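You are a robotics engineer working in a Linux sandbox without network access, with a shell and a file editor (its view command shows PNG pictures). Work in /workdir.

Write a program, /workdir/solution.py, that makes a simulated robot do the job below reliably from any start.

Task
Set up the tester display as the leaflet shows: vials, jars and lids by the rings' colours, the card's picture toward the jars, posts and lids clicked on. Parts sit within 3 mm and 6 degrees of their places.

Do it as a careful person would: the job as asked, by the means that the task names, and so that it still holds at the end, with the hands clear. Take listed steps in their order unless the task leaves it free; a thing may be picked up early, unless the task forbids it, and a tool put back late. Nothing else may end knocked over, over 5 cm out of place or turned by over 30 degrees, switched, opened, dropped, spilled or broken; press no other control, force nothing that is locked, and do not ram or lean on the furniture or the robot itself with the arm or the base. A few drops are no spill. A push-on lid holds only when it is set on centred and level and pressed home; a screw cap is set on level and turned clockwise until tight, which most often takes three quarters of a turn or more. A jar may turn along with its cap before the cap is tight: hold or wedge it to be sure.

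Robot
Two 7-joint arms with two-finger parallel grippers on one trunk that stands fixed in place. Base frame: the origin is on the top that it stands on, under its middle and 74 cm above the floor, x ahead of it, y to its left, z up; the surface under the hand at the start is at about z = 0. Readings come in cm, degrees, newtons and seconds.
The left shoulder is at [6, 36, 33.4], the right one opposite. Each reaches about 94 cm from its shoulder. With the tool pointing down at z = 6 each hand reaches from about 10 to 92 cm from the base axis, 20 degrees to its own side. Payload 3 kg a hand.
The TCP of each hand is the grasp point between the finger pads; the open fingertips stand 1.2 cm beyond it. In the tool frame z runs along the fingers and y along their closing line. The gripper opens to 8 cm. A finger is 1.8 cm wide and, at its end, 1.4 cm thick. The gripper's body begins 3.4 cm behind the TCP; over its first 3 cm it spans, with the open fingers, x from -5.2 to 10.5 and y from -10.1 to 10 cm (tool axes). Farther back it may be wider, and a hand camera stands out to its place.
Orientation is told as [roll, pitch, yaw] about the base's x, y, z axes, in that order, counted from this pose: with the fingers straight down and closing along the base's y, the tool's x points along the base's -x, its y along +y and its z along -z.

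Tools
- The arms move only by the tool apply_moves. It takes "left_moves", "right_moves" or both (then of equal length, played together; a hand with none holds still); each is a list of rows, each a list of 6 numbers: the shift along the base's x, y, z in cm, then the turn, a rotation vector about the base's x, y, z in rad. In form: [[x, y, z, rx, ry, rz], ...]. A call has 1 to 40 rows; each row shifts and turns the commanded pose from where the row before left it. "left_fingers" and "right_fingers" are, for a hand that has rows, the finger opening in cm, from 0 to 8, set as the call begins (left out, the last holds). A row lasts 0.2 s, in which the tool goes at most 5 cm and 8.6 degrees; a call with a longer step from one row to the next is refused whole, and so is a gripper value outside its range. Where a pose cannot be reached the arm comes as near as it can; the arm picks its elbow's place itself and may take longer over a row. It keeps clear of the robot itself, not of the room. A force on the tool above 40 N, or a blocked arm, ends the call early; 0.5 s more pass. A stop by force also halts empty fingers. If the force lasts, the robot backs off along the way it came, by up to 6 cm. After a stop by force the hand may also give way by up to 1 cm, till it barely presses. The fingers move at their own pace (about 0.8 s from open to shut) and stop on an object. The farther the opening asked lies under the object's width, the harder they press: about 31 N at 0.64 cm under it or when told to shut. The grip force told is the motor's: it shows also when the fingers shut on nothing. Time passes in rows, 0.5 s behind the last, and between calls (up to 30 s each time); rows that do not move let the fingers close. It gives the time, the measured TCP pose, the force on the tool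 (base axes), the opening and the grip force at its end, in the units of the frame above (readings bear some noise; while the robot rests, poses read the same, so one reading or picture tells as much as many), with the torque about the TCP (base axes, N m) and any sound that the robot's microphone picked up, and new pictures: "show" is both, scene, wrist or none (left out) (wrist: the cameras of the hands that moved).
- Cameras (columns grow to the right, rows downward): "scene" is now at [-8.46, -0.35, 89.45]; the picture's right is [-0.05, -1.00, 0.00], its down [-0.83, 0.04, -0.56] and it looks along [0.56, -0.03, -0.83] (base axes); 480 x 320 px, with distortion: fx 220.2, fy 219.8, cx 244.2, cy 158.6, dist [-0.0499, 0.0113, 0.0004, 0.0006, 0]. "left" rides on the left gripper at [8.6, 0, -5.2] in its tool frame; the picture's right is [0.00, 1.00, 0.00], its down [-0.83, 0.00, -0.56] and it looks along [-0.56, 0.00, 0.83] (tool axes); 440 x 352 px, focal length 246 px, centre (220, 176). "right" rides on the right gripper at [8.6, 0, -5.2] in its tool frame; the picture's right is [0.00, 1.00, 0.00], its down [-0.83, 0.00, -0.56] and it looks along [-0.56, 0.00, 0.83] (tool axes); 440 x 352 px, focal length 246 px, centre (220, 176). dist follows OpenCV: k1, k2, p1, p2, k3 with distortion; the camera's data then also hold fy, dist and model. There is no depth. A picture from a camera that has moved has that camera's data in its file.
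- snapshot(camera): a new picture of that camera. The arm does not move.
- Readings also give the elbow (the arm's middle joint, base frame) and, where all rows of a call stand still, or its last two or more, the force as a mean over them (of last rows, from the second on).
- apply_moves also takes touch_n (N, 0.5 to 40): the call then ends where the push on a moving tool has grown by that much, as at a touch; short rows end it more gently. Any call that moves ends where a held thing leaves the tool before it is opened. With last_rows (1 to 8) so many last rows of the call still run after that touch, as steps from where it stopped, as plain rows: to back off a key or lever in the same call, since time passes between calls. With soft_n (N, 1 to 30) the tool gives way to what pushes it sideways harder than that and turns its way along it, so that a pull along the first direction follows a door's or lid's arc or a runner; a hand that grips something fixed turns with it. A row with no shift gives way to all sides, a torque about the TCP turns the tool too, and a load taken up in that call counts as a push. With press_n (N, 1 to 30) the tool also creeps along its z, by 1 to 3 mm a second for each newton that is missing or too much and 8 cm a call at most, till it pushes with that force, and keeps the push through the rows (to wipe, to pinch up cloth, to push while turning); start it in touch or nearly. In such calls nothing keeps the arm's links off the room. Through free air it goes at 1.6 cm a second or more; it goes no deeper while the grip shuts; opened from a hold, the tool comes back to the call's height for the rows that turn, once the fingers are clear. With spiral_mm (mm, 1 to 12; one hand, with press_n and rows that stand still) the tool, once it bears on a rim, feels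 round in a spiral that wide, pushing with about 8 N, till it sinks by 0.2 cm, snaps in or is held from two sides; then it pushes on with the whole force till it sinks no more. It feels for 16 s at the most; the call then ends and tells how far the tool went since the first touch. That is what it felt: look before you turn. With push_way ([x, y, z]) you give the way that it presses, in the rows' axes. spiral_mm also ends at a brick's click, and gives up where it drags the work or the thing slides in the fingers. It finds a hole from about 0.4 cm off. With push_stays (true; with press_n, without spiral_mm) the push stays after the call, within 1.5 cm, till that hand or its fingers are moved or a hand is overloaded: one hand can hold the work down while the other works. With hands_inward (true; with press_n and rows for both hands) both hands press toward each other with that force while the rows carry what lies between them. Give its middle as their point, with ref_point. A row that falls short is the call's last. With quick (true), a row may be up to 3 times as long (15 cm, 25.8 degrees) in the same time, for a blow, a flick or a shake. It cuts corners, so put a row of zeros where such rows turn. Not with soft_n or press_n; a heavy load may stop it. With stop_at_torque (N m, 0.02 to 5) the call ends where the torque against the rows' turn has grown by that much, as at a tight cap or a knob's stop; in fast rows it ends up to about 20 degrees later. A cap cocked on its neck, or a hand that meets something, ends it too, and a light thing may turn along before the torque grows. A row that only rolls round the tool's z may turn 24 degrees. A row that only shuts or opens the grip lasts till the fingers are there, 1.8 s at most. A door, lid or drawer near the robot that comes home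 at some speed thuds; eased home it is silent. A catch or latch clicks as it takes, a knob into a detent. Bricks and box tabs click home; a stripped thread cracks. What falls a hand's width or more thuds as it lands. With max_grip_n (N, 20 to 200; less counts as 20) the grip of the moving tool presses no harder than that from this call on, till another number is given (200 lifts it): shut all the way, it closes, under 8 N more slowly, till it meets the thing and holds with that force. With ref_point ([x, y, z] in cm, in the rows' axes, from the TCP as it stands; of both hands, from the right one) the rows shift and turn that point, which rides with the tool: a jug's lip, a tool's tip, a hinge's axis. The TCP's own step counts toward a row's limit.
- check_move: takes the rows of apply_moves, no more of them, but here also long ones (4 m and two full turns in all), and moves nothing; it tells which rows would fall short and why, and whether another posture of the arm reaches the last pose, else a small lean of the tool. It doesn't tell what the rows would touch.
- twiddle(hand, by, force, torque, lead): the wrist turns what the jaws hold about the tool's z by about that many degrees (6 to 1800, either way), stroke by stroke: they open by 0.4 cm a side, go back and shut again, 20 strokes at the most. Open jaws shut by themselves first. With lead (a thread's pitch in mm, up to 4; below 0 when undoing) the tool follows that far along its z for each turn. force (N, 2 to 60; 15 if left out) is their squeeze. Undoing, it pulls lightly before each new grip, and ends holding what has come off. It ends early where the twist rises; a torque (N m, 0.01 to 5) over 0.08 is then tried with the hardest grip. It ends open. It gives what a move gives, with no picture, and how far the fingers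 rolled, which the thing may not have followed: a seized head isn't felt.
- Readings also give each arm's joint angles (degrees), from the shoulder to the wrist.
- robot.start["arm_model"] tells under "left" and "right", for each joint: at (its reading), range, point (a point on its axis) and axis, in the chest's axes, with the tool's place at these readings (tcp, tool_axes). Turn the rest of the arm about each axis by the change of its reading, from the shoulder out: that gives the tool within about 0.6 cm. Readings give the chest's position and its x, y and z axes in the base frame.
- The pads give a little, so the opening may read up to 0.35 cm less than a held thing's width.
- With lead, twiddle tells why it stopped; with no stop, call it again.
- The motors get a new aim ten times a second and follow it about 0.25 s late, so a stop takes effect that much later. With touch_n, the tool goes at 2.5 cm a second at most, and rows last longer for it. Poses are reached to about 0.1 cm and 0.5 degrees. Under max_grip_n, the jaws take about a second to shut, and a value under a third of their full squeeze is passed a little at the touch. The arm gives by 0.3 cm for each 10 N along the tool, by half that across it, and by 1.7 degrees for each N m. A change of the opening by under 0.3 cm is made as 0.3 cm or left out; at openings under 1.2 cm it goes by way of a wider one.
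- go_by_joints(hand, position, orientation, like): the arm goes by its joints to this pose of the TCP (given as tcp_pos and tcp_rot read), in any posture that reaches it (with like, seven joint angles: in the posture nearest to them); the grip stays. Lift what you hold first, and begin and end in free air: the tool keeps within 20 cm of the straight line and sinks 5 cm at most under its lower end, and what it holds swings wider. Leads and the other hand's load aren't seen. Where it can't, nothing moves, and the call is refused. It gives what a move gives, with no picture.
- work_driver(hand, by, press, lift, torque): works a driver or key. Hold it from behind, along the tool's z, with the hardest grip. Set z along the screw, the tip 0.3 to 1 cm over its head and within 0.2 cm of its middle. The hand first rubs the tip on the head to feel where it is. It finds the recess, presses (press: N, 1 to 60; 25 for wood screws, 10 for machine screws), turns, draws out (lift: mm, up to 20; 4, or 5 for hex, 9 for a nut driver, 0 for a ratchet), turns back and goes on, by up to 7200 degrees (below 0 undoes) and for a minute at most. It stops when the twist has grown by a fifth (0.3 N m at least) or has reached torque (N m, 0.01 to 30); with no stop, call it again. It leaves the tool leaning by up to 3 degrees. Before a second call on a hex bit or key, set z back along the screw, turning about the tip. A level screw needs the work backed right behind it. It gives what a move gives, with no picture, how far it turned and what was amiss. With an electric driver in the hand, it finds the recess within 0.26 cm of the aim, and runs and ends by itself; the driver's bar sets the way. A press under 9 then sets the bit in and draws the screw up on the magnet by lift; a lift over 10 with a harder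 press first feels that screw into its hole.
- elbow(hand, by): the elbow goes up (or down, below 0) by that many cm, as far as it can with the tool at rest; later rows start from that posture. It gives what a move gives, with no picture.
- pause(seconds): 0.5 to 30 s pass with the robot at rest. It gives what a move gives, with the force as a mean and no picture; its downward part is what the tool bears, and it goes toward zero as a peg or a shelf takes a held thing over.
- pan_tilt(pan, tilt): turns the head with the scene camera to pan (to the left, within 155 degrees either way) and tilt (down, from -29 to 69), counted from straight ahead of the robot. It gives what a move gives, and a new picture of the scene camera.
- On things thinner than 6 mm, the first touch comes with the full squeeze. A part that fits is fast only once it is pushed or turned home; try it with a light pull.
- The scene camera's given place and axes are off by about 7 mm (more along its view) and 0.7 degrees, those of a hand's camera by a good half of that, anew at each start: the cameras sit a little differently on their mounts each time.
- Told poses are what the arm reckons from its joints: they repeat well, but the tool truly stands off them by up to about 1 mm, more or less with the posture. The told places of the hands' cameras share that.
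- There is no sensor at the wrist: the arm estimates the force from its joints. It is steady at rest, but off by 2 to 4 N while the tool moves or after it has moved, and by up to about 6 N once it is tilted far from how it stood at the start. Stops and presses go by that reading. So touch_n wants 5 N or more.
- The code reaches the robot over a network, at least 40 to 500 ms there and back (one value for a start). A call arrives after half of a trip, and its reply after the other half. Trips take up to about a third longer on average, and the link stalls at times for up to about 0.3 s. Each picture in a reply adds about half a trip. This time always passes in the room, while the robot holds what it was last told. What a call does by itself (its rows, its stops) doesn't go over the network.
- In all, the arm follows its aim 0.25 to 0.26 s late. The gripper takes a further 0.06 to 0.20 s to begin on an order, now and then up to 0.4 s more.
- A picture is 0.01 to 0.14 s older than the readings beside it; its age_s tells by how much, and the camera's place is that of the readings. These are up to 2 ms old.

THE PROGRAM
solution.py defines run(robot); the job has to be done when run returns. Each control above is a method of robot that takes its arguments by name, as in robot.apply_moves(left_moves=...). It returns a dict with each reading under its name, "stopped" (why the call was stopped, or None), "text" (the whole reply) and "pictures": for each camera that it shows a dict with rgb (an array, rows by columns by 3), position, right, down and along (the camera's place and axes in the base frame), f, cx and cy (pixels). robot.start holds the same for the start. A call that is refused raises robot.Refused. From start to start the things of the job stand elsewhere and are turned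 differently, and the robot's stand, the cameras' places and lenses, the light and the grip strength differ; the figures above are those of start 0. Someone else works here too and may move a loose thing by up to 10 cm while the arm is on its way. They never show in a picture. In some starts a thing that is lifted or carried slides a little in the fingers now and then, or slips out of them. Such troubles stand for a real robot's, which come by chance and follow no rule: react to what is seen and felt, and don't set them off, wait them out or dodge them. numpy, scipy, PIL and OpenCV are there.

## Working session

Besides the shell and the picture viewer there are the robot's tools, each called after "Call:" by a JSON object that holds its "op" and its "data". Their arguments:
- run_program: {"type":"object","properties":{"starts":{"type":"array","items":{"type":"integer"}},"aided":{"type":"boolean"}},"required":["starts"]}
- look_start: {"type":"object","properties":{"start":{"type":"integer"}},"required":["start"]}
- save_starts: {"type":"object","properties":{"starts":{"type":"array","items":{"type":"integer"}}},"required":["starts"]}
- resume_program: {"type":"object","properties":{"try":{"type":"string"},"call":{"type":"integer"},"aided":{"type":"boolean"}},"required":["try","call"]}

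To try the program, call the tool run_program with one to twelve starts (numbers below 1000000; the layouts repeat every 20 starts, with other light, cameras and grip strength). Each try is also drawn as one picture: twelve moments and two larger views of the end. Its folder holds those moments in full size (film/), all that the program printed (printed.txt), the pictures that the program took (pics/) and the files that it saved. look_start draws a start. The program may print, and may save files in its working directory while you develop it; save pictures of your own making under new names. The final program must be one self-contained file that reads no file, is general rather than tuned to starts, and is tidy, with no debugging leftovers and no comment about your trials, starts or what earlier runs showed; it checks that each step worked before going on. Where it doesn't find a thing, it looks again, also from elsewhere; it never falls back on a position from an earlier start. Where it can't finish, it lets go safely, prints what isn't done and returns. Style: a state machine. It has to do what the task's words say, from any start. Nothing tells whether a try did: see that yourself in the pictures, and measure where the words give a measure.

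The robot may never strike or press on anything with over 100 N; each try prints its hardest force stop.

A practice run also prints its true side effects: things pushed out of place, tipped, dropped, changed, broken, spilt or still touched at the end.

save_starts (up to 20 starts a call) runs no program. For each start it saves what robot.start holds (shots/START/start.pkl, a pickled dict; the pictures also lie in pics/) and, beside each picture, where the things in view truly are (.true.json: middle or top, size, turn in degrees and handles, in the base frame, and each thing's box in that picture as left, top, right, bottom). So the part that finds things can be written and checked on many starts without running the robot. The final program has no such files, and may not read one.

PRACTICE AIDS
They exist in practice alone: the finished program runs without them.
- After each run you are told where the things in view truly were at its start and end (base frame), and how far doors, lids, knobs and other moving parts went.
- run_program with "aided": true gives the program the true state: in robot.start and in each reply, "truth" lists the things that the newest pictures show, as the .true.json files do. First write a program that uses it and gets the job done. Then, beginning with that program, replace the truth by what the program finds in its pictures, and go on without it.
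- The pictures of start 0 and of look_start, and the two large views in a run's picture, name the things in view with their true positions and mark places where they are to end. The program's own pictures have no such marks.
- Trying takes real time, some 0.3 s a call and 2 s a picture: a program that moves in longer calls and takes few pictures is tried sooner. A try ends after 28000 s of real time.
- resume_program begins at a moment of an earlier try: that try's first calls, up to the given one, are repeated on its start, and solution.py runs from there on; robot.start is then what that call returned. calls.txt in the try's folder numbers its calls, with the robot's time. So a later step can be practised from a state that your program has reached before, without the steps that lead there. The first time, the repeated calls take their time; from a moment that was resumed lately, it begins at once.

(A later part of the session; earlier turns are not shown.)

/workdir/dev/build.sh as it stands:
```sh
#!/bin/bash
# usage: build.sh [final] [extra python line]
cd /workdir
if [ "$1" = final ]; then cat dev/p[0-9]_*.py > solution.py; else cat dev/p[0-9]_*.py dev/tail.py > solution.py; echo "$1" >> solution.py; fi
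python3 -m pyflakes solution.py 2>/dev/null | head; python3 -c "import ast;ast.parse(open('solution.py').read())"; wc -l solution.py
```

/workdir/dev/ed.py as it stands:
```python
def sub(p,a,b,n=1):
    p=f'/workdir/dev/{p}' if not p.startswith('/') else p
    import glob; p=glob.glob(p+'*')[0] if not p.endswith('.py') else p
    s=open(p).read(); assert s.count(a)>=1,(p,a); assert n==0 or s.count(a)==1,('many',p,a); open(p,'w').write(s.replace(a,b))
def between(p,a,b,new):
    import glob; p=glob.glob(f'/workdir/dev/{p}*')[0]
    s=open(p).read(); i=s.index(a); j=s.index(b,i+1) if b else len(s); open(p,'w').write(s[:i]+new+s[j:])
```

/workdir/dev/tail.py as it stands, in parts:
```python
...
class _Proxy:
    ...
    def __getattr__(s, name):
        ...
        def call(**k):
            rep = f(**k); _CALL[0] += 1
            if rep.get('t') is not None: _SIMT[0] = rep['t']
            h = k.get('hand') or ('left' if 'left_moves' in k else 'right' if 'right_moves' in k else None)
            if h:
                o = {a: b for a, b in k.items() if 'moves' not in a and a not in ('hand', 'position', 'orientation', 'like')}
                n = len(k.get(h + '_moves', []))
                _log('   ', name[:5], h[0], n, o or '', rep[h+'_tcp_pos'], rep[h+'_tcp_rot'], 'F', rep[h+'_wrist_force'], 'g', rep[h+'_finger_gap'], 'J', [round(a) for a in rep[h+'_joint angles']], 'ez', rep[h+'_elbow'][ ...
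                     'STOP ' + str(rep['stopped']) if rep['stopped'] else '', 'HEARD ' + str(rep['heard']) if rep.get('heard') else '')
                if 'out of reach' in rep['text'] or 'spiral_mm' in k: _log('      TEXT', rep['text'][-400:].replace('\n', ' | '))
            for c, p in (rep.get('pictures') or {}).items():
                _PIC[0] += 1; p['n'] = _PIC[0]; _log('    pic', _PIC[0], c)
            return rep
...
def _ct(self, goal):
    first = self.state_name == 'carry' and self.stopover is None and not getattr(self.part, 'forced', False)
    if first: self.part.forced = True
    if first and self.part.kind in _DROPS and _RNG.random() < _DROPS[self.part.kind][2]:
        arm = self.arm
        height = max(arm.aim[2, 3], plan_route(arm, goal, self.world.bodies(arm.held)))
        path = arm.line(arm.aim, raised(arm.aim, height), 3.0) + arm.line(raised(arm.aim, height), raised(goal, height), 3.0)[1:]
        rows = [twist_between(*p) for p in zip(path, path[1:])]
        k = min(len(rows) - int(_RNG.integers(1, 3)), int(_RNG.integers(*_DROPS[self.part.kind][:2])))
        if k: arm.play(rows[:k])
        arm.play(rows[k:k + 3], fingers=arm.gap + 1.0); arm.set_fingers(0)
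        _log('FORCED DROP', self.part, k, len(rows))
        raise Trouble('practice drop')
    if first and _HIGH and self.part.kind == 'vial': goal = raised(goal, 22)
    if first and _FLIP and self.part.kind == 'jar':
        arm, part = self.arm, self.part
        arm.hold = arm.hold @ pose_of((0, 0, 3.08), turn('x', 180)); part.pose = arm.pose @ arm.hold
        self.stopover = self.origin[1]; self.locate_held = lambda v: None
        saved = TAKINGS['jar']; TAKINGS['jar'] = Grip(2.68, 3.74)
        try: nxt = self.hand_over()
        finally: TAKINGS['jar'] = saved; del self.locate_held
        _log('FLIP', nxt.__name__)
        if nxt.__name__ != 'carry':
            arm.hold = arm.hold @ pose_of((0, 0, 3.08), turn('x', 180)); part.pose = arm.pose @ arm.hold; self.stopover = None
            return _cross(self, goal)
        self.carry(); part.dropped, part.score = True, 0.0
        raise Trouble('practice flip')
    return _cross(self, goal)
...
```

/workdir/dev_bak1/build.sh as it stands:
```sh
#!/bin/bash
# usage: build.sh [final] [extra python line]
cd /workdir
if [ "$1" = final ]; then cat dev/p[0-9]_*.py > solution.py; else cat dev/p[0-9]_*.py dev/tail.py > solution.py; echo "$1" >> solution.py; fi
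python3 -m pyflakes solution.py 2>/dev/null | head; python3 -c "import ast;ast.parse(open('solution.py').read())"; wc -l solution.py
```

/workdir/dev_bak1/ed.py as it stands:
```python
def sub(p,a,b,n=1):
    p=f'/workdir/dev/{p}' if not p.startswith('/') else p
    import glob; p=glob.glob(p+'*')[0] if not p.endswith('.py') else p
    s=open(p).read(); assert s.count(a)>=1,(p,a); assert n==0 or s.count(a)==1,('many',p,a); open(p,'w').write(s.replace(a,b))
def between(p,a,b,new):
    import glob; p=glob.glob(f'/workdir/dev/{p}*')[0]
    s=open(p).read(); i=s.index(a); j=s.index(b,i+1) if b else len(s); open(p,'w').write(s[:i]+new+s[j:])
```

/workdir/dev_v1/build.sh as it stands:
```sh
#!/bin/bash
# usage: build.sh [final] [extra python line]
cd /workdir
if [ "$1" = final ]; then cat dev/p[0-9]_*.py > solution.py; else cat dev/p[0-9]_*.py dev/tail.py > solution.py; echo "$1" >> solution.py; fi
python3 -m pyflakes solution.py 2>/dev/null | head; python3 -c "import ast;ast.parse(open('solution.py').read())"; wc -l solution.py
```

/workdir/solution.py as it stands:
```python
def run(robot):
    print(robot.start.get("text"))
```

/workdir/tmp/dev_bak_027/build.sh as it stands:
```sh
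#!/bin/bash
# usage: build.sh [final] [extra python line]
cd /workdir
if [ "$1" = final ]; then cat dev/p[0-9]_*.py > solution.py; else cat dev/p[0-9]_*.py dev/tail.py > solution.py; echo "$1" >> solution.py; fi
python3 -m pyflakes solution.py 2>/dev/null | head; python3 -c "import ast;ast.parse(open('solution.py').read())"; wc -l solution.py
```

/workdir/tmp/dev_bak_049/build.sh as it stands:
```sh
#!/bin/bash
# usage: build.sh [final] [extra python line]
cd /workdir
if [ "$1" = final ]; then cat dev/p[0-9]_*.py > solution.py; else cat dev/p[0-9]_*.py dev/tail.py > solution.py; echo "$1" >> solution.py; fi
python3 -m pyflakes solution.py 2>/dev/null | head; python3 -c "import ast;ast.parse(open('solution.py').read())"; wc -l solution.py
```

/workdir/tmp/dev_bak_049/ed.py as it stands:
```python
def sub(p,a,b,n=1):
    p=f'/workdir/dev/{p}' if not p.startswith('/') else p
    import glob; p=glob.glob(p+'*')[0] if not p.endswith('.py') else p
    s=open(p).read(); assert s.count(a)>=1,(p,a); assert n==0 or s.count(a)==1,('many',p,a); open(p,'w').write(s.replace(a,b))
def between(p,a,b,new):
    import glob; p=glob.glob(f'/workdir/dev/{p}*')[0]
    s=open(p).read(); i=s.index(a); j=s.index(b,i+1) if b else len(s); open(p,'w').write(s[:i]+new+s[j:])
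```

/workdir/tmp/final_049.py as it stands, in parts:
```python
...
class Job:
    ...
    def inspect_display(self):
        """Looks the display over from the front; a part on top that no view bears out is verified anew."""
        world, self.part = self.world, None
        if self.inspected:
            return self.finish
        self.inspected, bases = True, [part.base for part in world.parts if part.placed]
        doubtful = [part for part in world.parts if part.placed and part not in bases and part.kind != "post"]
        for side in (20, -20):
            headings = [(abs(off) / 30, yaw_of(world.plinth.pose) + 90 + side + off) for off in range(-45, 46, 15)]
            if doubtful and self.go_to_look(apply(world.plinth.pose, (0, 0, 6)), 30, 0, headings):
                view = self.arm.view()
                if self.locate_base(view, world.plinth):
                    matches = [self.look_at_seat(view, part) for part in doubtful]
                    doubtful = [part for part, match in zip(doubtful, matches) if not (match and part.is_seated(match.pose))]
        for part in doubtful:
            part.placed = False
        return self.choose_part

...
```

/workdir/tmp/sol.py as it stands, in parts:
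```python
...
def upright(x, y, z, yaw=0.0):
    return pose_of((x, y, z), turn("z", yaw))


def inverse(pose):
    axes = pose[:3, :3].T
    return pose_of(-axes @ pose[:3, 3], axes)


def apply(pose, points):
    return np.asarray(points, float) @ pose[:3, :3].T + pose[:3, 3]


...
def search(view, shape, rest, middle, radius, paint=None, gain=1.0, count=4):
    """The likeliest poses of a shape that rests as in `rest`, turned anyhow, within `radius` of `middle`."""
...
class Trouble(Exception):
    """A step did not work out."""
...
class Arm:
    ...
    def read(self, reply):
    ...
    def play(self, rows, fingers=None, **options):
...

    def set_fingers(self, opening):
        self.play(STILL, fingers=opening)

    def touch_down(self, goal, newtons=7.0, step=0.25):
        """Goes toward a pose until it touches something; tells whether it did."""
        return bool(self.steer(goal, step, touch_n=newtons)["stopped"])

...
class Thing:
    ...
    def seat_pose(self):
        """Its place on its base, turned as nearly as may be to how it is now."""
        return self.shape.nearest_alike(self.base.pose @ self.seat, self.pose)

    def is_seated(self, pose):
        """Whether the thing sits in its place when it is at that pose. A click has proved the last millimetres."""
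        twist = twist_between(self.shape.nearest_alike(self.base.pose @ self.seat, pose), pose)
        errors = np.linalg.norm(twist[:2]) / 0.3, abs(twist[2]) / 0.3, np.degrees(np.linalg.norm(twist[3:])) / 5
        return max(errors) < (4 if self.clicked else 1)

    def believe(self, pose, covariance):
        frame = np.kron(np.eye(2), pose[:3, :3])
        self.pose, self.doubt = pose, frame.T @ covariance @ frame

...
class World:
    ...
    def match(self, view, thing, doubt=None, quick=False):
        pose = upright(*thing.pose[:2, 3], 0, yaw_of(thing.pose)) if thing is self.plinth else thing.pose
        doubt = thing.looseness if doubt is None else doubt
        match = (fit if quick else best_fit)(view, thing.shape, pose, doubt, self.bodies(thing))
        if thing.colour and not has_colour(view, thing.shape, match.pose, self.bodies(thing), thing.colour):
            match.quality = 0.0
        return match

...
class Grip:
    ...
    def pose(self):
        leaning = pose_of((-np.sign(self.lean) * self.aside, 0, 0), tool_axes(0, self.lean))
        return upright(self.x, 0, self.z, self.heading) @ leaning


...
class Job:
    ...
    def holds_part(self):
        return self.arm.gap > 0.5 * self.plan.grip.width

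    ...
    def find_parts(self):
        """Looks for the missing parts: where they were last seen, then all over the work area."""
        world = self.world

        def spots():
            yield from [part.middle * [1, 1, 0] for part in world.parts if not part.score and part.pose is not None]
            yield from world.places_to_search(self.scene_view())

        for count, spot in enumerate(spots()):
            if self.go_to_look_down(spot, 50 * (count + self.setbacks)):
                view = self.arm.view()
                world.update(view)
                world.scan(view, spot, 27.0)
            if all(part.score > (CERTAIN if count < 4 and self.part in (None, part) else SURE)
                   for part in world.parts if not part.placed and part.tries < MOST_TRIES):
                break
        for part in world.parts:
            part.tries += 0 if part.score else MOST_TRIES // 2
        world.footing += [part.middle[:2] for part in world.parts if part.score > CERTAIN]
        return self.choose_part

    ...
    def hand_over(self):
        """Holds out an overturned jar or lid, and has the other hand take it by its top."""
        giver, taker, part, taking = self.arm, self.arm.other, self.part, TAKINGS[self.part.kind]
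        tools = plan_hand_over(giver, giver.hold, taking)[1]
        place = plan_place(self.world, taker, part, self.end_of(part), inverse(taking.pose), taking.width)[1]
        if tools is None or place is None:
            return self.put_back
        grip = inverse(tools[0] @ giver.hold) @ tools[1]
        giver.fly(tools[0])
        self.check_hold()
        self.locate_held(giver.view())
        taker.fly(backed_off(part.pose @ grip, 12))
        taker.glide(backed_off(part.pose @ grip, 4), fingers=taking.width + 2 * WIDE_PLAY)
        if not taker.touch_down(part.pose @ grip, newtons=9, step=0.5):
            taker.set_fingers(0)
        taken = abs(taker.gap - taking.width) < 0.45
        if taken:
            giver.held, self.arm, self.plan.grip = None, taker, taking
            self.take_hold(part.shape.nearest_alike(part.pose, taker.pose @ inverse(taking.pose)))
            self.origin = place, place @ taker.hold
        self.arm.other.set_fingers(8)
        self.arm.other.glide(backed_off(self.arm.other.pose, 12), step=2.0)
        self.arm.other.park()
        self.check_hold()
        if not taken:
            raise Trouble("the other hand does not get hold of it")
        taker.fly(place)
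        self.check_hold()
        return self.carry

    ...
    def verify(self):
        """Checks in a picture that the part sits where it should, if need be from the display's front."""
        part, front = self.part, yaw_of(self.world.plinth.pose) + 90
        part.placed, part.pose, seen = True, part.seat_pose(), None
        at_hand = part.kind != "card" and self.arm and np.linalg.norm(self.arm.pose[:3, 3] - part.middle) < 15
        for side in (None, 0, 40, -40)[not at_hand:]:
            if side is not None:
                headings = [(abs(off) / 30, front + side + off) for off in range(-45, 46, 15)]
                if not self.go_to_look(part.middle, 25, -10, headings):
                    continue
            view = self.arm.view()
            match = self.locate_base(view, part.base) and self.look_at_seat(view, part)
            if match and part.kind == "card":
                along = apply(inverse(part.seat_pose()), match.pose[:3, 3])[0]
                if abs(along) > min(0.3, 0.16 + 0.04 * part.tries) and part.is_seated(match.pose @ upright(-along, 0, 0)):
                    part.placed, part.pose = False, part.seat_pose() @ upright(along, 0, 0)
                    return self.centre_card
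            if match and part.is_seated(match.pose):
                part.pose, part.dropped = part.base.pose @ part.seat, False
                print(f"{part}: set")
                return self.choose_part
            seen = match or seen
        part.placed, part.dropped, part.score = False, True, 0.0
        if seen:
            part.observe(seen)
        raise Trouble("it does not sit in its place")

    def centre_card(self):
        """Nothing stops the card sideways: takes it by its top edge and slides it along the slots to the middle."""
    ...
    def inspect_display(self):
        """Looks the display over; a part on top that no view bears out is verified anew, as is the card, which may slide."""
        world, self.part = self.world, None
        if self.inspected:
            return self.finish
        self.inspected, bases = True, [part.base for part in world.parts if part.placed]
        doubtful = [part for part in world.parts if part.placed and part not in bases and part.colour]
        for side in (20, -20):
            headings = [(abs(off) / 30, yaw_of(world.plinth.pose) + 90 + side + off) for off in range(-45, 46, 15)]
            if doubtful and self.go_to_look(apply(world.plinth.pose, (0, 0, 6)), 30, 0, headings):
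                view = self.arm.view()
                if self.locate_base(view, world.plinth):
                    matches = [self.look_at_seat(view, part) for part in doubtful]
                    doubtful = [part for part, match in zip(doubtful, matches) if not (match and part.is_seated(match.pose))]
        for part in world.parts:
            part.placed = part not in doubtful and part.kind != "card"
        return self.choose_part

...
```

Call:
{"op": "resume_program", "data": {"try": "048_start100", "call": 121}}

```text
start 100: the program ran to its end; ended at 218 s after 0 calls; force stops 0; side effects: none; picture: runs/051_start100/film.png
truly, at the start (base frame, cm): display plinth middle [55.2, -2.2, 1.3], turned -70.0 degrees; display riser middle [48.0, -27.7, 2.6], turned 134.0 degrees; header card middle [36.2, -32.5, 4.8], turned 90.0 degrees; pink serum vial middle [67.5, -27.8, 3.2], turned 174.0 degrees; pink cream jar middle [68.4, 22.5, 1.6], turned -172.0 degrees; teal serum vial middle [58.1, -44.6, 3.8], turned -179.0 degrees; teal cream jar middle [61.7, 28.4, 2.2], turned -111.0 degrees; orange serum vial middle [67.3, -22.3, 1.1], turned 96.0 degrees; orange cream jar middle [52.0, 20.5, 2.2], turned 90.0 degrees; purple serum vial middle [66.9, -34.3, 3.2], turned -44.0 degrees; purple cream jar middle [52.0, 27.7, 2.2], turned 90.0 degrees; card post middle [41.0, 35.5, 4.6], turned 90.0 degrees; card post middle [52.0, 35.5, 4.6], turned 90.0 degrees; pink jar lid middle [38.0, 27.7, 1.3], turned 90.0 degrees; teal jar lid middle [38.0, 20.5, 1.3], turned 90.0 degrees; orange jar lid middle [45.0, 27.7, 1.3], turned 90.0 degrees
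truly, at the end (base frame, cm): display plinth middle [55.2, -2.2, 1.3], turned -70.0 degrees; display riser middle [48.0, -27.7, 2.6], turned 134.0 degrees; header card middle [36.2, -32.5, 4.8], turned 90.0 degrees; pink cream jar middle [68.4, 22.5, 1.6], turned -172.0 degrees; teal cream jar middle [61.7, 28.4, 2.2], turned -111.0 degrees; orange serum vial middle [67.3, -22.3, 1.1], turned 96.0 degrees; orange cream jar middle [52.0, 20.5, 2.2], turned 90.0 degrees; purple cream jar middle [52.0, 27.7, 2.2], turned 90.0 degrees; card post middle [64.2, -6.4, 5.4], turned 110.0 degrees; card post middle [59.5, 6.8, 5.4], turned 110.0 degrees; pink jar lid middle [38.0, 27.7, 1.3], turned 90.0 degrees; teal jar lid middle [38.0, 20.5, 1.3], turned 90.0 degrees; orange jar lid middle [45.0, 27.7, 1.3], turned 90.0 degrees; purple jar lid middle [45.3, 16.3, 1.3], turned -97.0 degrees; display board middle [48.0, -32.5, 1.1], turned 90.0 degrees; printed yellow t-shirt middle [32.9, -56.3, 3.2], its own corners (two of the hem, then the upper outer ends) [[32.4, -48.4, 0.1], [33.3, -55.6, 0.1], [23.1, -61.2, 0.1], [40.6, -50.8, 0.1]], the middle of its top edge [30.7, -64.7, 0.5], 20% lying open
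t: 217.5
left_tcp_pos: [42.05, 61.21, 41.99]
left_tcp_rot: [0.3, 0.1, 34.9]
left_wrist_force: [0.1, 0.4, -0.8]
left_wrist_torque: [-0.14, 0.05, -0.23]
left_finger_gap: 4.4
left_finger_force: 0.1
left_joint angles: [-33.6, -21.6, -1.1, 128.2, -0.7, 73.4, 0.5]
left_elbow: [2.6, 33.91, 65.81]
right_tcp_pos: [48.13, -27.65, 3.42]
right_tcp_rot: [0.4, 0.1, 134.2]
right_wrist_force: [0.7, 1.2, -0.1]
right_wrist_torque: [-0.05, 0.21, 0.25]
right_finger_gap: 5.7
right_finger_force: 0.0
right_joint angles: [11.5, 20.2, -0.3, 148.5, -0.8, 11.5, -122.2]
right_elbow: [24.29, -32.32, 60.22]
right joints allow a turn about the tool's z of: [290.0, -130.0]
chest position: [-0.0, 0.01, 33.42]
chest axes: [[1.0, 0.0, 0.0], [0.0, 1.0, 0.0], [0.0, 0.0, 1.0]]
head pan, tilt: [1.3, 55.3]
```

Call:
{"op": "resume_program", "data": {"try": "048_start100", "call": 122}}

```text
start 100: the program ran to its end; ended at 219 s after 0 calls; force stops 0; side effects: tester riser is still touched; picture: runs/052_start100/film.png
truly, at the start (base frame, cm): display plinth middle [55.2, -2.2, 1.3], turned -70.0 degrees; display riser middle [48.0, -27.7, 2.6], turned 134.0 degrees; header card middle [36.2, -32.5, 4.8], turned 90.0 degrees; pink serum vial middle [67.5, -27.8, 3.2], turned 174.0 degrees; pink cream jar middle [68.4, 22.5, 1.6], turned -172.0 degrees; teal serum vial middle [58.1, -44.6, 3.8], turned -179.0 degrees; teal cream jar middle [61.7, 28.4, 2.2], turned -111.0 degrees; orange serum vial middle [67.3, -22.3, 1.1], turned 96.0 degrees; orange cream jar middle [52.0, 20.5, 2.2], turned 90.0 degrees; purple serum vial middle [66.9, -34.3, 3.2], turned -44.0 degrees; purple cream jar middle [52.0, 27.7, 2.2], turned 90.0 degrees; card post middle [41.0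, 35.5, 4.6], turned 90.0 degrees; card post middle [52.0, 35.5, 4.6], turned 90.0 degrees; pink jar lid middle [38.0, 27.7, 1.3], turned 90.0 degrees; teal jar lid middle [38.0, 20.5, 1.3], turned 90.0 degrees; orange jar lid middle [45.0, 27.7, 1.3], turned 90.0 degrees
truly, at the end (base frame, cm): display plinth middle [55.2, -2.2, 1.3], turned -70.0 degrees; display riser middle [48.0, -27.7, 2.6], turned 134.0 degrees; header card middle [36.2, -32.5, 4.8], turned 90.0 degrees; pink cream jar middle [68.4, 22.5, 1.6], turned -172.0 degrees; teal cream jar middle [61.7, 28.4, 2.2], turned -111.0 degrees; orange serum vial middle [67.3, -22.3, 1.1], turned 96.0 degrees; orange cream jar middle [52.0, 20.5, 2.2], turned 90.0 degrees; purple cream jar middle [52.0, 27.7, 2.2], turned 90.0 degrees; card post middle [64.2, -6.4, 5.4], turned 110.0 degrees; card post middle [59.5, 6.8, 5.4], turned 110.0 degrees; pink jar lid middle [38.0, 27.7, 1.3], turned 90.0 degrees; teal jar lid middle [38.0, 20.5, 1.3], turned 90.0 degrees; orange jar lid middle [45.0, 27.7, 1.3], turned 90.0 degrees; purple jar lid middle [45.3, 16.3, 1.3], turned -97.0 degrees; display board middle [48.0, -32.5, 1.1], turned 90.0 degrees; printed yellow t-shirt middle [32.9, -56.3, 3.2], its own corners (two of the hem, then the upper outer ends) [[32.4, -48.4, 0.1], [33.3, -55.6, 0.1], [23.1, -61.2, 0.1], [40.6, -50.8, 0.1]], the middle of its top edge [30.7, -64.7, 0.5], 20% lying open
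t: 219.2
left_tcp_pos: [42.05, 61.21, 41.99]
left_tcp_rot: [0.3, 0.1, 34.9]
left_wrist_force: [0.3, 0.5, -0.8]
left_mean force: [0.17, 0.47, -0.72]
left_wrist_torque: [-0.15, 0.05, -0.22]
left_finger_gap: 4.4
left_finger_force: 0.1
left_joint angles: [-33.6, -21.6, -1.1, 128.2, -0.7, 73.4, 0.5]
left_elbow: [2.58, 33.9, 65.81]
right_tcp_pos: [48.12, -27.74, 3.42]
right_tcp_rot: [0.0, -0.2, 134.0]
right_wrist_force: [-0.3, -0.1, 1.8]
right_mean force: [0.14, 0.59, 0.59]
right_wrist_torque: [0.35, 0.37, 0.25]
right_finger_gap: 4.39
right_finger_force: 36.0
right_joint angles: [10.5, 20.2, 0.5, 148.7, -0.1, 11.3, -122.9]
right_elbow: [24.3, -32.49, 60.21]
right joints allow a turn about the tool's z of: [290.0, -130.0]
chest position: [-0.0, 0.01, 33.42]
chest axes: [[1.0, 0.0, 0.0], [0.0, 1.0, 0.0], [0.0, 0.0, 1.0]]
head pan, tilt: [1.3, 55.3]
```

```bash
cd /workdir/dev && python3 - <<'E'
from ed import *
sub('p4','''    def set_fingers(self, opening):
        self.play(STILL, fingers=opening)
''','''    def open_to(self, opening):
        for _ in range(3):      # a stop by force halts the fingers
            if not self.play(STILL, fingers=opening)["stopped"]:
                break

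    def shut_on(self, width):
        """Shuts the fingers; tells whether they press on something of that width."""
        reply = self.play(STILL, fingers=0)
        return not reply["stopped"] and reply[f"{self.name}_finger_force"] > 8 and abs(self.gap - width) < min(0.45, width / 2)
''')
sub('p7','''        arm.set_fingers(0)
        if not self.holds_part() or abs(arm.gap - grip.width) > 0.45:
            raise Trouble(f"the fingers shut to {arm.gap:.2f} cm, which is not its width")
''','''        if not arm.shut_on(grip.width):
            raise Trouble(f"the fingers stand at {arm.gap:.2f} cm and have no hold on it")
''')
sub('p7','''        if not taker.touch_down(part.pose @ grip, newtons=9, step=0.5):
            taker.set_fingers(0)
        taken = abs(taker.gap - taking.width) < 0.45
''','''        taken = not taker.touch_down(part.pose @ grip, newtons=9, step=0.5) and taker.shut_on(taking.width)
''')
sub('p7','''        arm.set_fingers(0)
        goal = (arm.pose''','''        if not arm.shut_on(plan.grip.width):
            raise Trouble("the fingers have no hold on it")
        goal = (arm.pose''')
sub('p7','.set_fingers(','.open_to(',0)
sub('/workdir/dev/tail.py','arm.set_fingers(0)','arm.play(STILL, fingers=0)')
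sub('/workdir/dev/tail.py',"'g', rep[h+'_finger_gap'],","'g', rep[h+'_finger_gap'], rep[h+'_finger_force'],")
E
grep -n "set_fingers\|open_to\|shut_on" p*.py tail.py | cut -c1-170
# gaps read after shutting, by part kind, in the logged runs
python3 - <<'E'
import glob,re,collections
G=collections.defaultdict(list)
for f in glob.glob('/workdir/runs/0[3-5]*/log.txt'):
    st=None
    for l in open(f):
        m=re.search(r'== (\w+) (\w+ )?(\w+)',l)
        if m: st=m.group(1),l.split('==')[1].split()
        if st and st[0] in('grasp','centre_card') and "{'left_fingers': 0.0}" in l.replace('right_fingers','left_fingers'):
            k=[w for w in st[1] if w in('post','riser','card','vial','jar','lid')][0]; G[k].append(float(re.search(r' g ([-\d.]+)',l).group(1)))
for k,v in G.items(): print(k,len(v),sorted(collections.Counter(round(x,1) for x in v).items()))
E
```

```text
p4_arm.py:186:    def open_to(self, opening):
p4_arm.py:191:    def shut_on(self, width):
p7_job.py:139:        arm.open_to(plan_opening(arm, self.plan.grip.width, self.world.bodies(part)))
p7_job.py:347:        if not arm.shut_on(grip.width):
p7_job.py:370:        taken = not taker.touch_down(part.pose @ grip, newtons=9, step=0.5) and taker.shut_on(taking.width)
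p7_job.py:375:        self.arm.other.open_to(8)
p7_job.py:501:        if not arm.shut_on(plan.grip.width):
p7_job.py:506:        arm.open_to(plan.opening)
p7_job.py:528:            arm.open_to(arm.gap + CLOSE_PLAY)
post 223 [(1.8, 200), (2.5, 3), (2.6, 20)]
riser 77 [(3.0, 36), (4.3, 4), (4.4, 37)]
card 64 [(0.4, 64)]
vial 270 [(1.5, 2), (2.0, 1), (2.1, 263), (2.2, 4)]
jar 293 [(3.6, 25), (3.7, 265), (3.8, 2), (3.9, 1)]
lid 266 [(3.6, 71), (3.7, 195)]
```

```bash
cd /workdir/dev && grep -n "== inspect_display\|== verify card\|== finish" /workdir/runs/050_start100/log.txt; ls /workdir/runs/050_start100/state_* | tail -4; tail -42 /workdir/runs/050_start100/log.txt | head -22 | cut -c1-170
```

```text
317:[164   295s r 332] == verify card h0.06 off [ 0.06 -0.01]
1245:[463   858s r1070] == inspect_display orange lid 
1261:[468   867s r1079] == verify card h0.00 off [ 0. -0.]
1270:[473   877s r1087] == inspect_display card 
1271:[473   877s r1087] == finish None 
/workdir/runs/050_start100/state_0437.pkl
/workdir/runs/050_start100/state_0463.pkl
/workdir/runs/050_start100/state_0468.pkl
/workdir/runs/050_start100/state_0473.pkl
[467   867s r1078]     apply r 2 {'right_fingers': 8.0} [50.38, -6.22, 27.1] [0.0, 0.0, 39.9] F [2.3, 1.1, 0.5] g 7.97 J [31, 2, 3, 126, 0, 52, -6] ez 64.71  
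[468   867s r1078]     pic 110 right
[468   867s r1078]   match 110 plinth q1.00 v0.39 (55.39,-2.14,0.05) y-70.1 t0.0 d [ 0.18  0.02 -0.06]
[468   867s r1078]   match 110 pink vial q0.95 v0.84 (53.78,6.74,4.33) y-70.7 t2.0 d [-0.02  0.17 -0.02]
[468   867s r1078]   match 110 teal vial q0.92 v0.86 (55.71,1.23,4.31) y-70.5 t1.5 d [-0.02  0.12 -0.01]
[468   867s r1079]   match 110 orange vial q0.89 v0.86 (57.81,-4.34,4.25) y-70.5 t1.2 d [ 0.14  0.02 -0.05]
[468   867s r1079]   match 110 purple vial q0.91 v0.88 (59.69,-9.86,4.22) y-70.5 t1.5 d [ 0.08 -0.03 -0.05]
[468   867s r1079]   match 110 pink lid q0.99 v1.00 (47.16,4.22,3.95) y-70.0 t0.7 d [-0.1   0.03  0.07]
[468   867s r1079]   match 110 teal lid q0.98 v1.00 (49.21,-1.29,4.01) y-70.1 t1.7 d [-0.03 -0.02  0.15]
[468   867s r1079]   match 110 orange lid q0.96 v1.00 (51.28,-6.77,3.86) y-70.4 t1.0 d [-0.09 -0.02  0.06]
[468   867s r1079]   match 110 purple lid q0.90 v1.00 (53.22,-12.30,3.95) y-70.6 t0.9 d [-0.09 -0.08  0.12]
[468   867s r1079] == choose_part None 
[468   867s r1079] == verify card h0.00 off [ 0. -0.]
[469   869s r1081]     apply r 2  [50.39, -6.2, 33.97] [0.0, 0.0, 39.9] F [2.5, 0.1, -1.6] g 7.97 J [31, -2, 3, 120, 0, 62, -6] ez 65.3  
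[470   872s r1083]     go_by r 0  [42.0, -61.27, 41.97] [0.0, -0.1, -34.9] F [1.3, 0.8, -1.3] g 7.97 J [-34, -22, -1, 128, 0, 73, 0] ez 65.82  
[471   875s r1086]     go_by l 0  [61.33, 0.07, 34.0] [-0.1, 10.0, 20.0] F [0.7, 0.2, -0.4] g 4.37 J [30, 24, 0, 84, 8, 79, 49] ez 59.0  
[472   877s r1087]     apply l 2 {'left_fingers': 8.0} [61.29, 0.0, 28.87] [-0.1, 10.0, 19.9] F [0.7, -0.1, -0.3] g 7.97 J [30, 25, 1, 89, 8, 72, 48] ez 58.4  
[473   877s r1087]     pic 111 left
[473   877s r1087]   match 111 plinth q0.98 v0.22 (55.22,-2.11,-0.04) y-70.0 t0.0 d [-0.16  0.03 -0.09]
[473   877s r1087]   match 111 card q1.00 v1.00 (61.91,0.38,7.68) y-69.8 t0.8 d [0.01 0.06 0.12]
[473   877s r1087] == choose_part card 
[473   877s r1087] == inspect_display card 
```

```bash
cd /workdir/dev && python3 - <<'E'
from ed import *
sub('p7','''        """Looks the display over; a part on top that no view bears out is verified anew, as is the card, which may slide."""''',
'''        """Looks the display over from the front; a part on top that no view bears out is verified anew."""''')
sub('p7','''if part.placed and part not in bases and part.colour]''','''if part.placed and part not in bases and part.kind != "post"]''')
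sub('p7','''        for part in world.parts:
            part.placed = part not in doubtful and part.kind != "card"
        return self.choose_part''','''        for part in doubtful:
            part.placed = False
        return self.choose_part''')
sub('p7','''                    doubtful = [part for part, match in zip(doubtful, matches) if not (match and part.is_seated(match.pose))]
''','''                    doubtful = [part for part, match in zip(doubtful, matches)
                                if not (match and part.is_seated(match.pose)) or part.off_centre(match.pose)]
''')
sub('p7','''            if match and part.kind == "card":
                along = apply(inverse(part.seat_pose()), match.pose[:3, 3])[0]
                if abs(along) > min(0.3, 0.16 + 0.04 * part.tries) and part.is_seated(match.pose @ upright(-along, 0, 0)):
                    part.placed, part.pose = False, part.seat_pose() @ upright(along, 0, 0)
                    return self.centre_card
''','''            along = match and part.off_centre(match.pose)
            if along and part.is_seated(match.pose @ upright(-along, 0, 0)):
                part.placed, part.pose = False, part.seat_pose() @ upright(along, 0, 0)
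                return self.centre_card
''')
sub('p5','''    def believe(self, pose, covariance):''','''    def off_centre(self, pose):
        """How far along its slots the card is from the middle when it is at that pose; 0 if that is near enough."""
        along = apply(inverse(self.seat_pose()), pose[:3, 3])[0]
        return along if self.kind == "card" and abs(along) > min(0.3, 0.15 + 0.04 * self.tries) else 0.0

    def believe(self, pose, covariance):''')
E
cat > /workdir/tmp/extra.py <<'E'
_RESUME='/workdir/runs/050_start100/state_0463.pkl'
_insp=Job.inspect_display
def inspect_display(self):
    if not self.inspected:
        card=self.part=self.world.parts[3]; card.pose=card.seat_pose()@upright(-0.25,0,0); self.centre_card(); card.tries=0; self.part=None
    return _insp(self)
Job.inspect_display=inspect_display
E
./build.sh "$(cat /workdir/tmp/extra.py)"
```

```text
2362 solution.py
```

Call:
{"op": "resume_program", "data": {"try": "050_start100", "call": 463}}

```text
start 100: the program ran to its end; ended at 1271 s after 107 calls; force stops 0; side effects: none; picture: runs/053_start100/film.png
truly, at the start (base frame, cm): display plinth middle [55.2, -2.2, 1.3], turned -70.0 degrees; display riser middle [48.0, -27.7, 2.6], turned 134.0 degrees; header card middle [36.2, -32.5, 4.8], turned 90.0 degrees; pink serum vial middle [67.5, -27.8, 3.2], turned 174.0 degrees; pink cream jar middle [68.4, 22.5, 1.6], turned -172.0 degrees; teal serum vial middle [58.1, -44.6, 3.8], turned -179.0 degrees; teal cream jar middle [61.7, 28.4, 2.2], turned -111.0 degrees; orange serum vial middle [67.3, -22.3, 1.1], turned 96.0 degrees; orange cream jar middle [52.0, 20.5, 2.2], turned 90.0 degrees; purple serum vial middle [66.9, -34.3, 3.2],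 turned -44.0 degrees; purple cream jar middle [52.0, 27.7, 2.2], turned 90.0 degrees; card post middle [41.0, 35.5, 4.6], turned 90.0 degrees; card post middle [52.0, 35.5, 4.6], turned 90.0 degrees; pink jar lid middle [38.0, 27.7, 1.3], turned 90.0 degrees; teal jar lid middle [38.0, 20.5, 1.3], turned 90.0 degrees; orange jar lid middle [45.0, 27.7, 1.3], turned 90.0 degrees
truly, at the end (base frame, cm): display plinth middle [55.2, -2.2, 1.3], turned -70.0 degrees; display riser middle [56.5, -1.7, 3.4], turned 109.0 degrees; header card middle [61.9, 0.2, 11.8], turned -70.0 degrees; pink serum vial middle [53.6, 6.5, 7.4], turned -156.0 degrees; pink cream jar middle [47.0, 4.1, 3.0], turned 158.0 degrees; teal serum vial middle [55.5, 1.1, 7.4], turned -135.0 degrees; teal cream jar middle [49.0, -1.4, 3.0], turned -93.0 degrees; orange serum vial middle [48.4, -25.0, 1.7], turned 126.0 degrees; orange cream jar middle [51.0, -6.8, 3.0], turned 61.0 degrees; purple serum vial middle [59.3, -10.0, 7.4], turned -44.0 degrees; purple cream jar middle [52.9, -12.3, 3.0], turned 62.0 degrees; card post middle [64.2, -6.4, 5.4], turned 110.0 degrees; card post middle [59.5, 6.8, 5.4], turned 110.0 degrees; pink jar lid middle [47.0, 4.1, 4.5], turned 75.0 degrees; teal jar lid middle [49.0, -1.4, 4.5], turned 43.0 degrees; orange jar lid middle [51.0, -6.8, 4.6], turned 59.0 degrees
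card: set
verify (orange vial): it does not sit in its place
approach (orange vial): it is not where it was
find_stopover (orange vial): no grip is free and in reach
find_stopover (orange vial): no grip is free and in reach
find_stopover (orange vial): no grip is free and in reach
find_stopover (orange vial): no grip is free and in reach
find_stopover (orange vial): no grip is free and in reach
find_stopover (orange vial): no grip is free and in reach
find_stopover (orange vial): no grip is free and in reach
Not done: orange vial
calls 570 pics 19 sim 1271s real 1715s
```

```bash
cd /workdir && d=$(ls -d runs/*_start100 | tail -1); echo $d; grep "==\|card\|plinth\|0.0}" $d/log.txt | cut -c1-170
```

```text
runs/053_start100
[463     0s r 899] == choose_part orange lid 
[463     0s r 899] == centre_card card 
[463     0s r 899]   plan card (61.80,0.49,7.70) y-70.0 t0.2 ('left', (7.2, 0.4, 0.0, 0.0, 0.0, 0.0, 0.0), -70, -70, np.float64(0.71)) 0.0s
[469   865s r 909]     apply l 1 {'left_fingers': 0.0} [61.87, 0.47, 15.0] [-0.1, -0.1, -70.1] F [-0.5, -0.5, 0.3] g 0.41 36.2 J [30, 32, 2, 101, -2, 47, -37] ez 55.91  
[473   869s r 918] == inspect_display None 
[478   876s r 929]   match 1 plinth q0.99 v0.42 (55.37,-2.16,0.02) y-70.1 t0.1 d [ 0.17 -0.01 -0.09]
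[478   876s r 929]   match 1 card q1.00 v1.00 (62.19,0.05,7.73) y-69.8 t0.7 d [ 0.14 -0.19  0.11]
[482   881s r 935]   match 2 plinth q0.99 v0.46 (55.40,-2.15,0.03) y-70.2 t0.1 d [0.03 0.01 0.01]
[482   881s r 935]   match 2 card q1.00 v1.00 (62.20,0.04,7.78) y-70.0 t0.7 d [ 0.13 -0.21  0.14]
[482   881s r 935] == choose_part None 
[482   881s r 935] == verify card h0.00 off [-0.  0.]
[487   890s r 943]   match 3 plinth q0.98 v0.22 (55.24,-2.09,-0.03) y-70.1 t0.0 d [-0.17  0.06 -0.06]
[487   890s r 943]   match 3 card q1.00 v1.00 (62.03,0.14,7.69) y-69.9 t0.8 d [ 0.12 -0.19  0.12]
[487   890s r 943] == centre_card card 
[487   890s r 943]   plan card (61.99,0.12,7.57) y-70.1 t0.0 ('left', (7.2, 0.4, 0.0, 0.0, 0.0, 0.0, 0.0), -70, -70, np.float64(0.71)) 0.0s
[492   899s r 952]     apply l 1 {'left_fingers': 0.0} [62.03, 0.1, 14.79] [-0.2, 0.2, -70.1] F [0.1, -0.8, -0.6] g 0.41 36.0 J [31, 33, 2, 100, -2, 48, -36] ez 55.5  
[496   902s r 962] == choose_part card 
[496   902s r 962] == verify card h0.00 off [0. 0.]
[500   908s r 968]   match 4 plinth q0.99 v0.22 (55.20,-2.07,-0.03) y-70.1 t0.0 d [-0.03  0.01  0.  ]
[500   908s r 968]   match 4 card q1.00 v1.00 (61.96,0.34,7.69) y-70.0 t0.5 d [ 0.08 -0.01  0.12]
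[500   908s r 968] == choose_part card 
[500   908s r 968] == verify orange vial h0.06 off [ 0.19 -0.08]
[505   916s r 975]   match 5 plinth q1.00 v0.45 (55.32,-2.23,-0.03) y-70.2 t0.1 d [ 0.12 -0.15  0.  ]
[509   920s r 980]   match 6 plinth q1.00 v0.39 (55.38,-2.13,0.01) y-70.1 t0.1 d [0.06 0.09 0.03]
[513   926s r 986]   match 7 plinth q1.00 v0.32 (55.38,-2.19,-0.01) y-70.2 t0.1 d [ 0.   -0.06 -0.02]
[513   926s r 986] == recover orange vial 
[515   929s r 988] == choose_part orange vial 
[515   929s r 993] == approach orange vial 
[518   941s r1007] == recover orange vial 
[520   945s r1010] == choose_part orange vial 
[520   945s r1010] == find_parts orange vial 
[533   966s r1035] == choose_part orange vial 
[533   966s r1038] == approach orange vial 
[533   966s r1042] == find_stopover orange vial 
[537   981s r1111] == recover orange vial 
[539  1013s r1139] == choose_part orange vial 
[539  1013s r1142] == approach orange vial 
[539  1013s r1146] == find_stopover orange vial 
[542  1023s r1211] == recover orange vial 
[544  1055s r1239] == choose_part orange vial 
[544  1055s r1243] == approach orange vial 
[544  1055s r1246] == find_stopover orange vial 
[547  1068s r1322] == recover orange vial 
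[549  1100s r1348] == choose_part orange vial 
[549  1100s r1351] == approach orange vial 
[549  1100s r1355] == find_stopover orange vial 
[552  1110s r1414] == recover orange vial 
[554  1142s r1435] == choose_part orange vial 
[554  1142s r1439] == approach orange vial 
[554  1142s r1442] == find_stopover orange vial 
[557  1151s r1501] == recover orange vial 
[559  1183s r1521] == choose_part orange vial 
[559  1183s r1525] == approach orange vial 
[559  1183s r1528] == find_stopover orange vial 
[562  1193s r1592] == recover orange vial 
[564  1225s r1610] == choose_part orange vial 
[564  1225s r1613] == approach orange vial 
[564  1225s r1616] == find_stopover orange vial 
[567  1234s r1685] == recover orange vial 
[569  1267s r1711] == choose_part orange vial 
[569  1267s r1711] == finish orange vial 
[570  1271s r1715] END plinth False 1.0 (array([55.38, -2.19,  1.46]), '(55.38,-2.19,-0.01) y-70.2 t0.1')
[570  1271s r1715] END card True 0.95 (array([62.05,  0.2 , 11.8 ]), '(62.05,0.21,7.60) y-70.2 t0.1')
```

```bash
cd /workdir && d=runs/053_start100; grep "orange vial" $d/log.txt | grep -v "plan orange" | head -24 | cut -c1-170; grep "plan orange" $d/log.txt | head -5 | cut -c1-200;  grep "plan orange" $d/log.txt | wc -l;  grep "plan orange" $d/log.txt | grep -v None | wc -l; ls $d/state_* | xargs -n1 basename | tr '\n' ' '
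```

```text
[478   876s r 929]   match 1 orange vial q0.45 v0.91 (57.31,-4.54,4.19) y-70.4 t5.7 d [-0.35 -0.15 -0.08]
[482   881s r 935]   match 2 orange vial q0.47 v0.91 (57.39,-4.31,4.13) y-70.7 t7.6 d [-0.29  0.06 -0.15]
[500   908s r 968] == verify orange vial h0.06 off [ 0.19 -0.08]
[505   916s r 976]   match 5 orange vial q0.66 v0.85 (57.24,-4.60,4.29) y-70.6 t3.9 d [-0.35 -0.17  0.07]
[509   920s r 981]   match 6 orange vial q0.68 v0.81 (57.55,-4.74,4.22) y-70.7 t4.1 d [-0.08 -0.4  -0.04]
[513   926s r 986]   match 7 orange vial q0.69 v0.85 (57.22,-4.45,4.25) y-70.8 t5.2 d [-0.42 -0.05 -0.  ]
[513   926s r 986] !! TROUBLE verify orange vial it does not sit in its place
[513   926s r 986] == recover orange vial 
[515   929s r 988] == choose_part orange vial 
[515   929s r 993] == approach orange vial 
[518   941s r1006]   match 8 orange vial q0.41 v0.91 (57.34,-4.62,4.29) y-68.7 t8.3 d [ 0.12 -0.17  0.04]
[518   941s r1007]   find 8 orange vial q0.00 v0.00 
[518   941s r1007] !! TROUBLE approach orange vial it is not where it was
[518   941s r1007] == recover orange vial 
[520   945s r1010] == choose_part orange vial 
[520   945s r1010] == find_parts orange vial 
[523   948s r1014]   find 9 orange vial q0.00 v0.00 
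[529   957s r1025]   find 11 orange vial q0.77 v0.73 (54.16,-6.45,1.26) y0.0 t0.5
[529   957s r1026]   find 11 orange vial q0.78 v0.74 (54.15,-6.37,1.26) y-71.0 t0.6
[533   966s r1035]   find 12 orange vial q0.83 v1.00 (46.08,-26.87,1.18) y-146.9 t92.2
[533   966s r1035]   find 12 orange vial q0.81 v1.00 (46.05,-26.83,1.11) y-53.1 t92.5
[533   966s r1035] == choose_part orange vial 
[533   966s r1038] == approach orange vial 
[533   966s r1042] == find_stopover orange vial 
[515   929s r 993]   plan orange vial (57.22,-4.45,4.25) y-70.8 t5.2 ('right', (5.6, 1.44, 0.0, 0.0, 10, 0.0, 0.6), 34, 34, np.float64(2.43)) 4.3s
[515   929s r 997]   plan orange vial (57.22,-4.45,4.25) y-70.8 t5.2 ('right', (5.6, 1.44, 0.0, 0.0, 10, 0.0, 0.6), 34, 34, np.float64(2.43)) 4.0s
[533   966s r1038]   plan orange vial (46.08,-26.87,1.18) y-52.1 t92.2 None 3.4s
[533   966s r1042]   plan orange vial (46.08,-26.87,1.18) y-52.1 t92.2 None 3.3s
[537   981s r1058]   plan orange vial (46.00,-26.85,1.43) y-53.1 t91.4 None 3.2s
3039
1010
state_0463.pkl state_0482.pkl state_0496.pkl state_0500.pkl state_0513.pkl state_0515.pkl state_0518.pkl state_0520.pkl state_0533.pkl state_0537.pkl state_0539.pkl state_0542.pkl state_0544.pkl state_0547.pkl state_0549.pkl state_0552.pkl state_0554.pkl state_0557.pkl state_0559.pkl state_0562.pkl state_0564.pkl state_0567.pkl state_0569.pkl 
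```

```bash
cd /workdir/dev && ./build.sh final && cd /workdir && awk 'length>130{print FILENAME": "FNR": "length}' solution.py; python3 - <<'E'
import ast,re,collections
src=open('/workdir/solution.py').read(); t=ast.parse(src)
words=collections.Counter(re.findall(r'[A-Za-z_]\w*',src))
for n in ast.walk(t):
    if isinstance(n,(ast.FunctionDef,ast.ClassDef)) and words[n.name]<2: print('unused def',n.name)
    if isinstance(n,ast.Name) and isinstance(n.ctx,ast.Store) and words[n.id]<2: print('unused name',n.id,n.lineno)
    if isinstance(n,ast.Attribute) and isinstance(n.ctx,ast.Store) and words[n.attr]<2: print('unused attr',n.attr)
    if isinstance(n,ast.alias) and words[(n.asname or n.name)]<2: print('unused import',n.name)
    if isinstance(n,ast.FunctionDef):
        st={x.id for x in ast.walk(n) if isinstance(x,ast.Name) and isinstance(x.ctx,ast.Store)}|{a.arg for a in n.args.args}
        ld={x.id for x in ast.walk(n) if isinstance(x,ast.Name) and isinstance(x.ctx,ast.Load)}
        for u in st-ld-{'_','self'}: print('unused local',n.name,u)
E
grep -n -i "open(\|pickle\|truth\|debug\|start [0-9]\|trial" solution.py; md5sum solution.py; cp solution.py tmp/final_054.py
```

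```text
2186 solution.py
unused local edges eye
unused def __str__
9800cca63cb7e99f0c9b44f499fa3d99  solution.py
```

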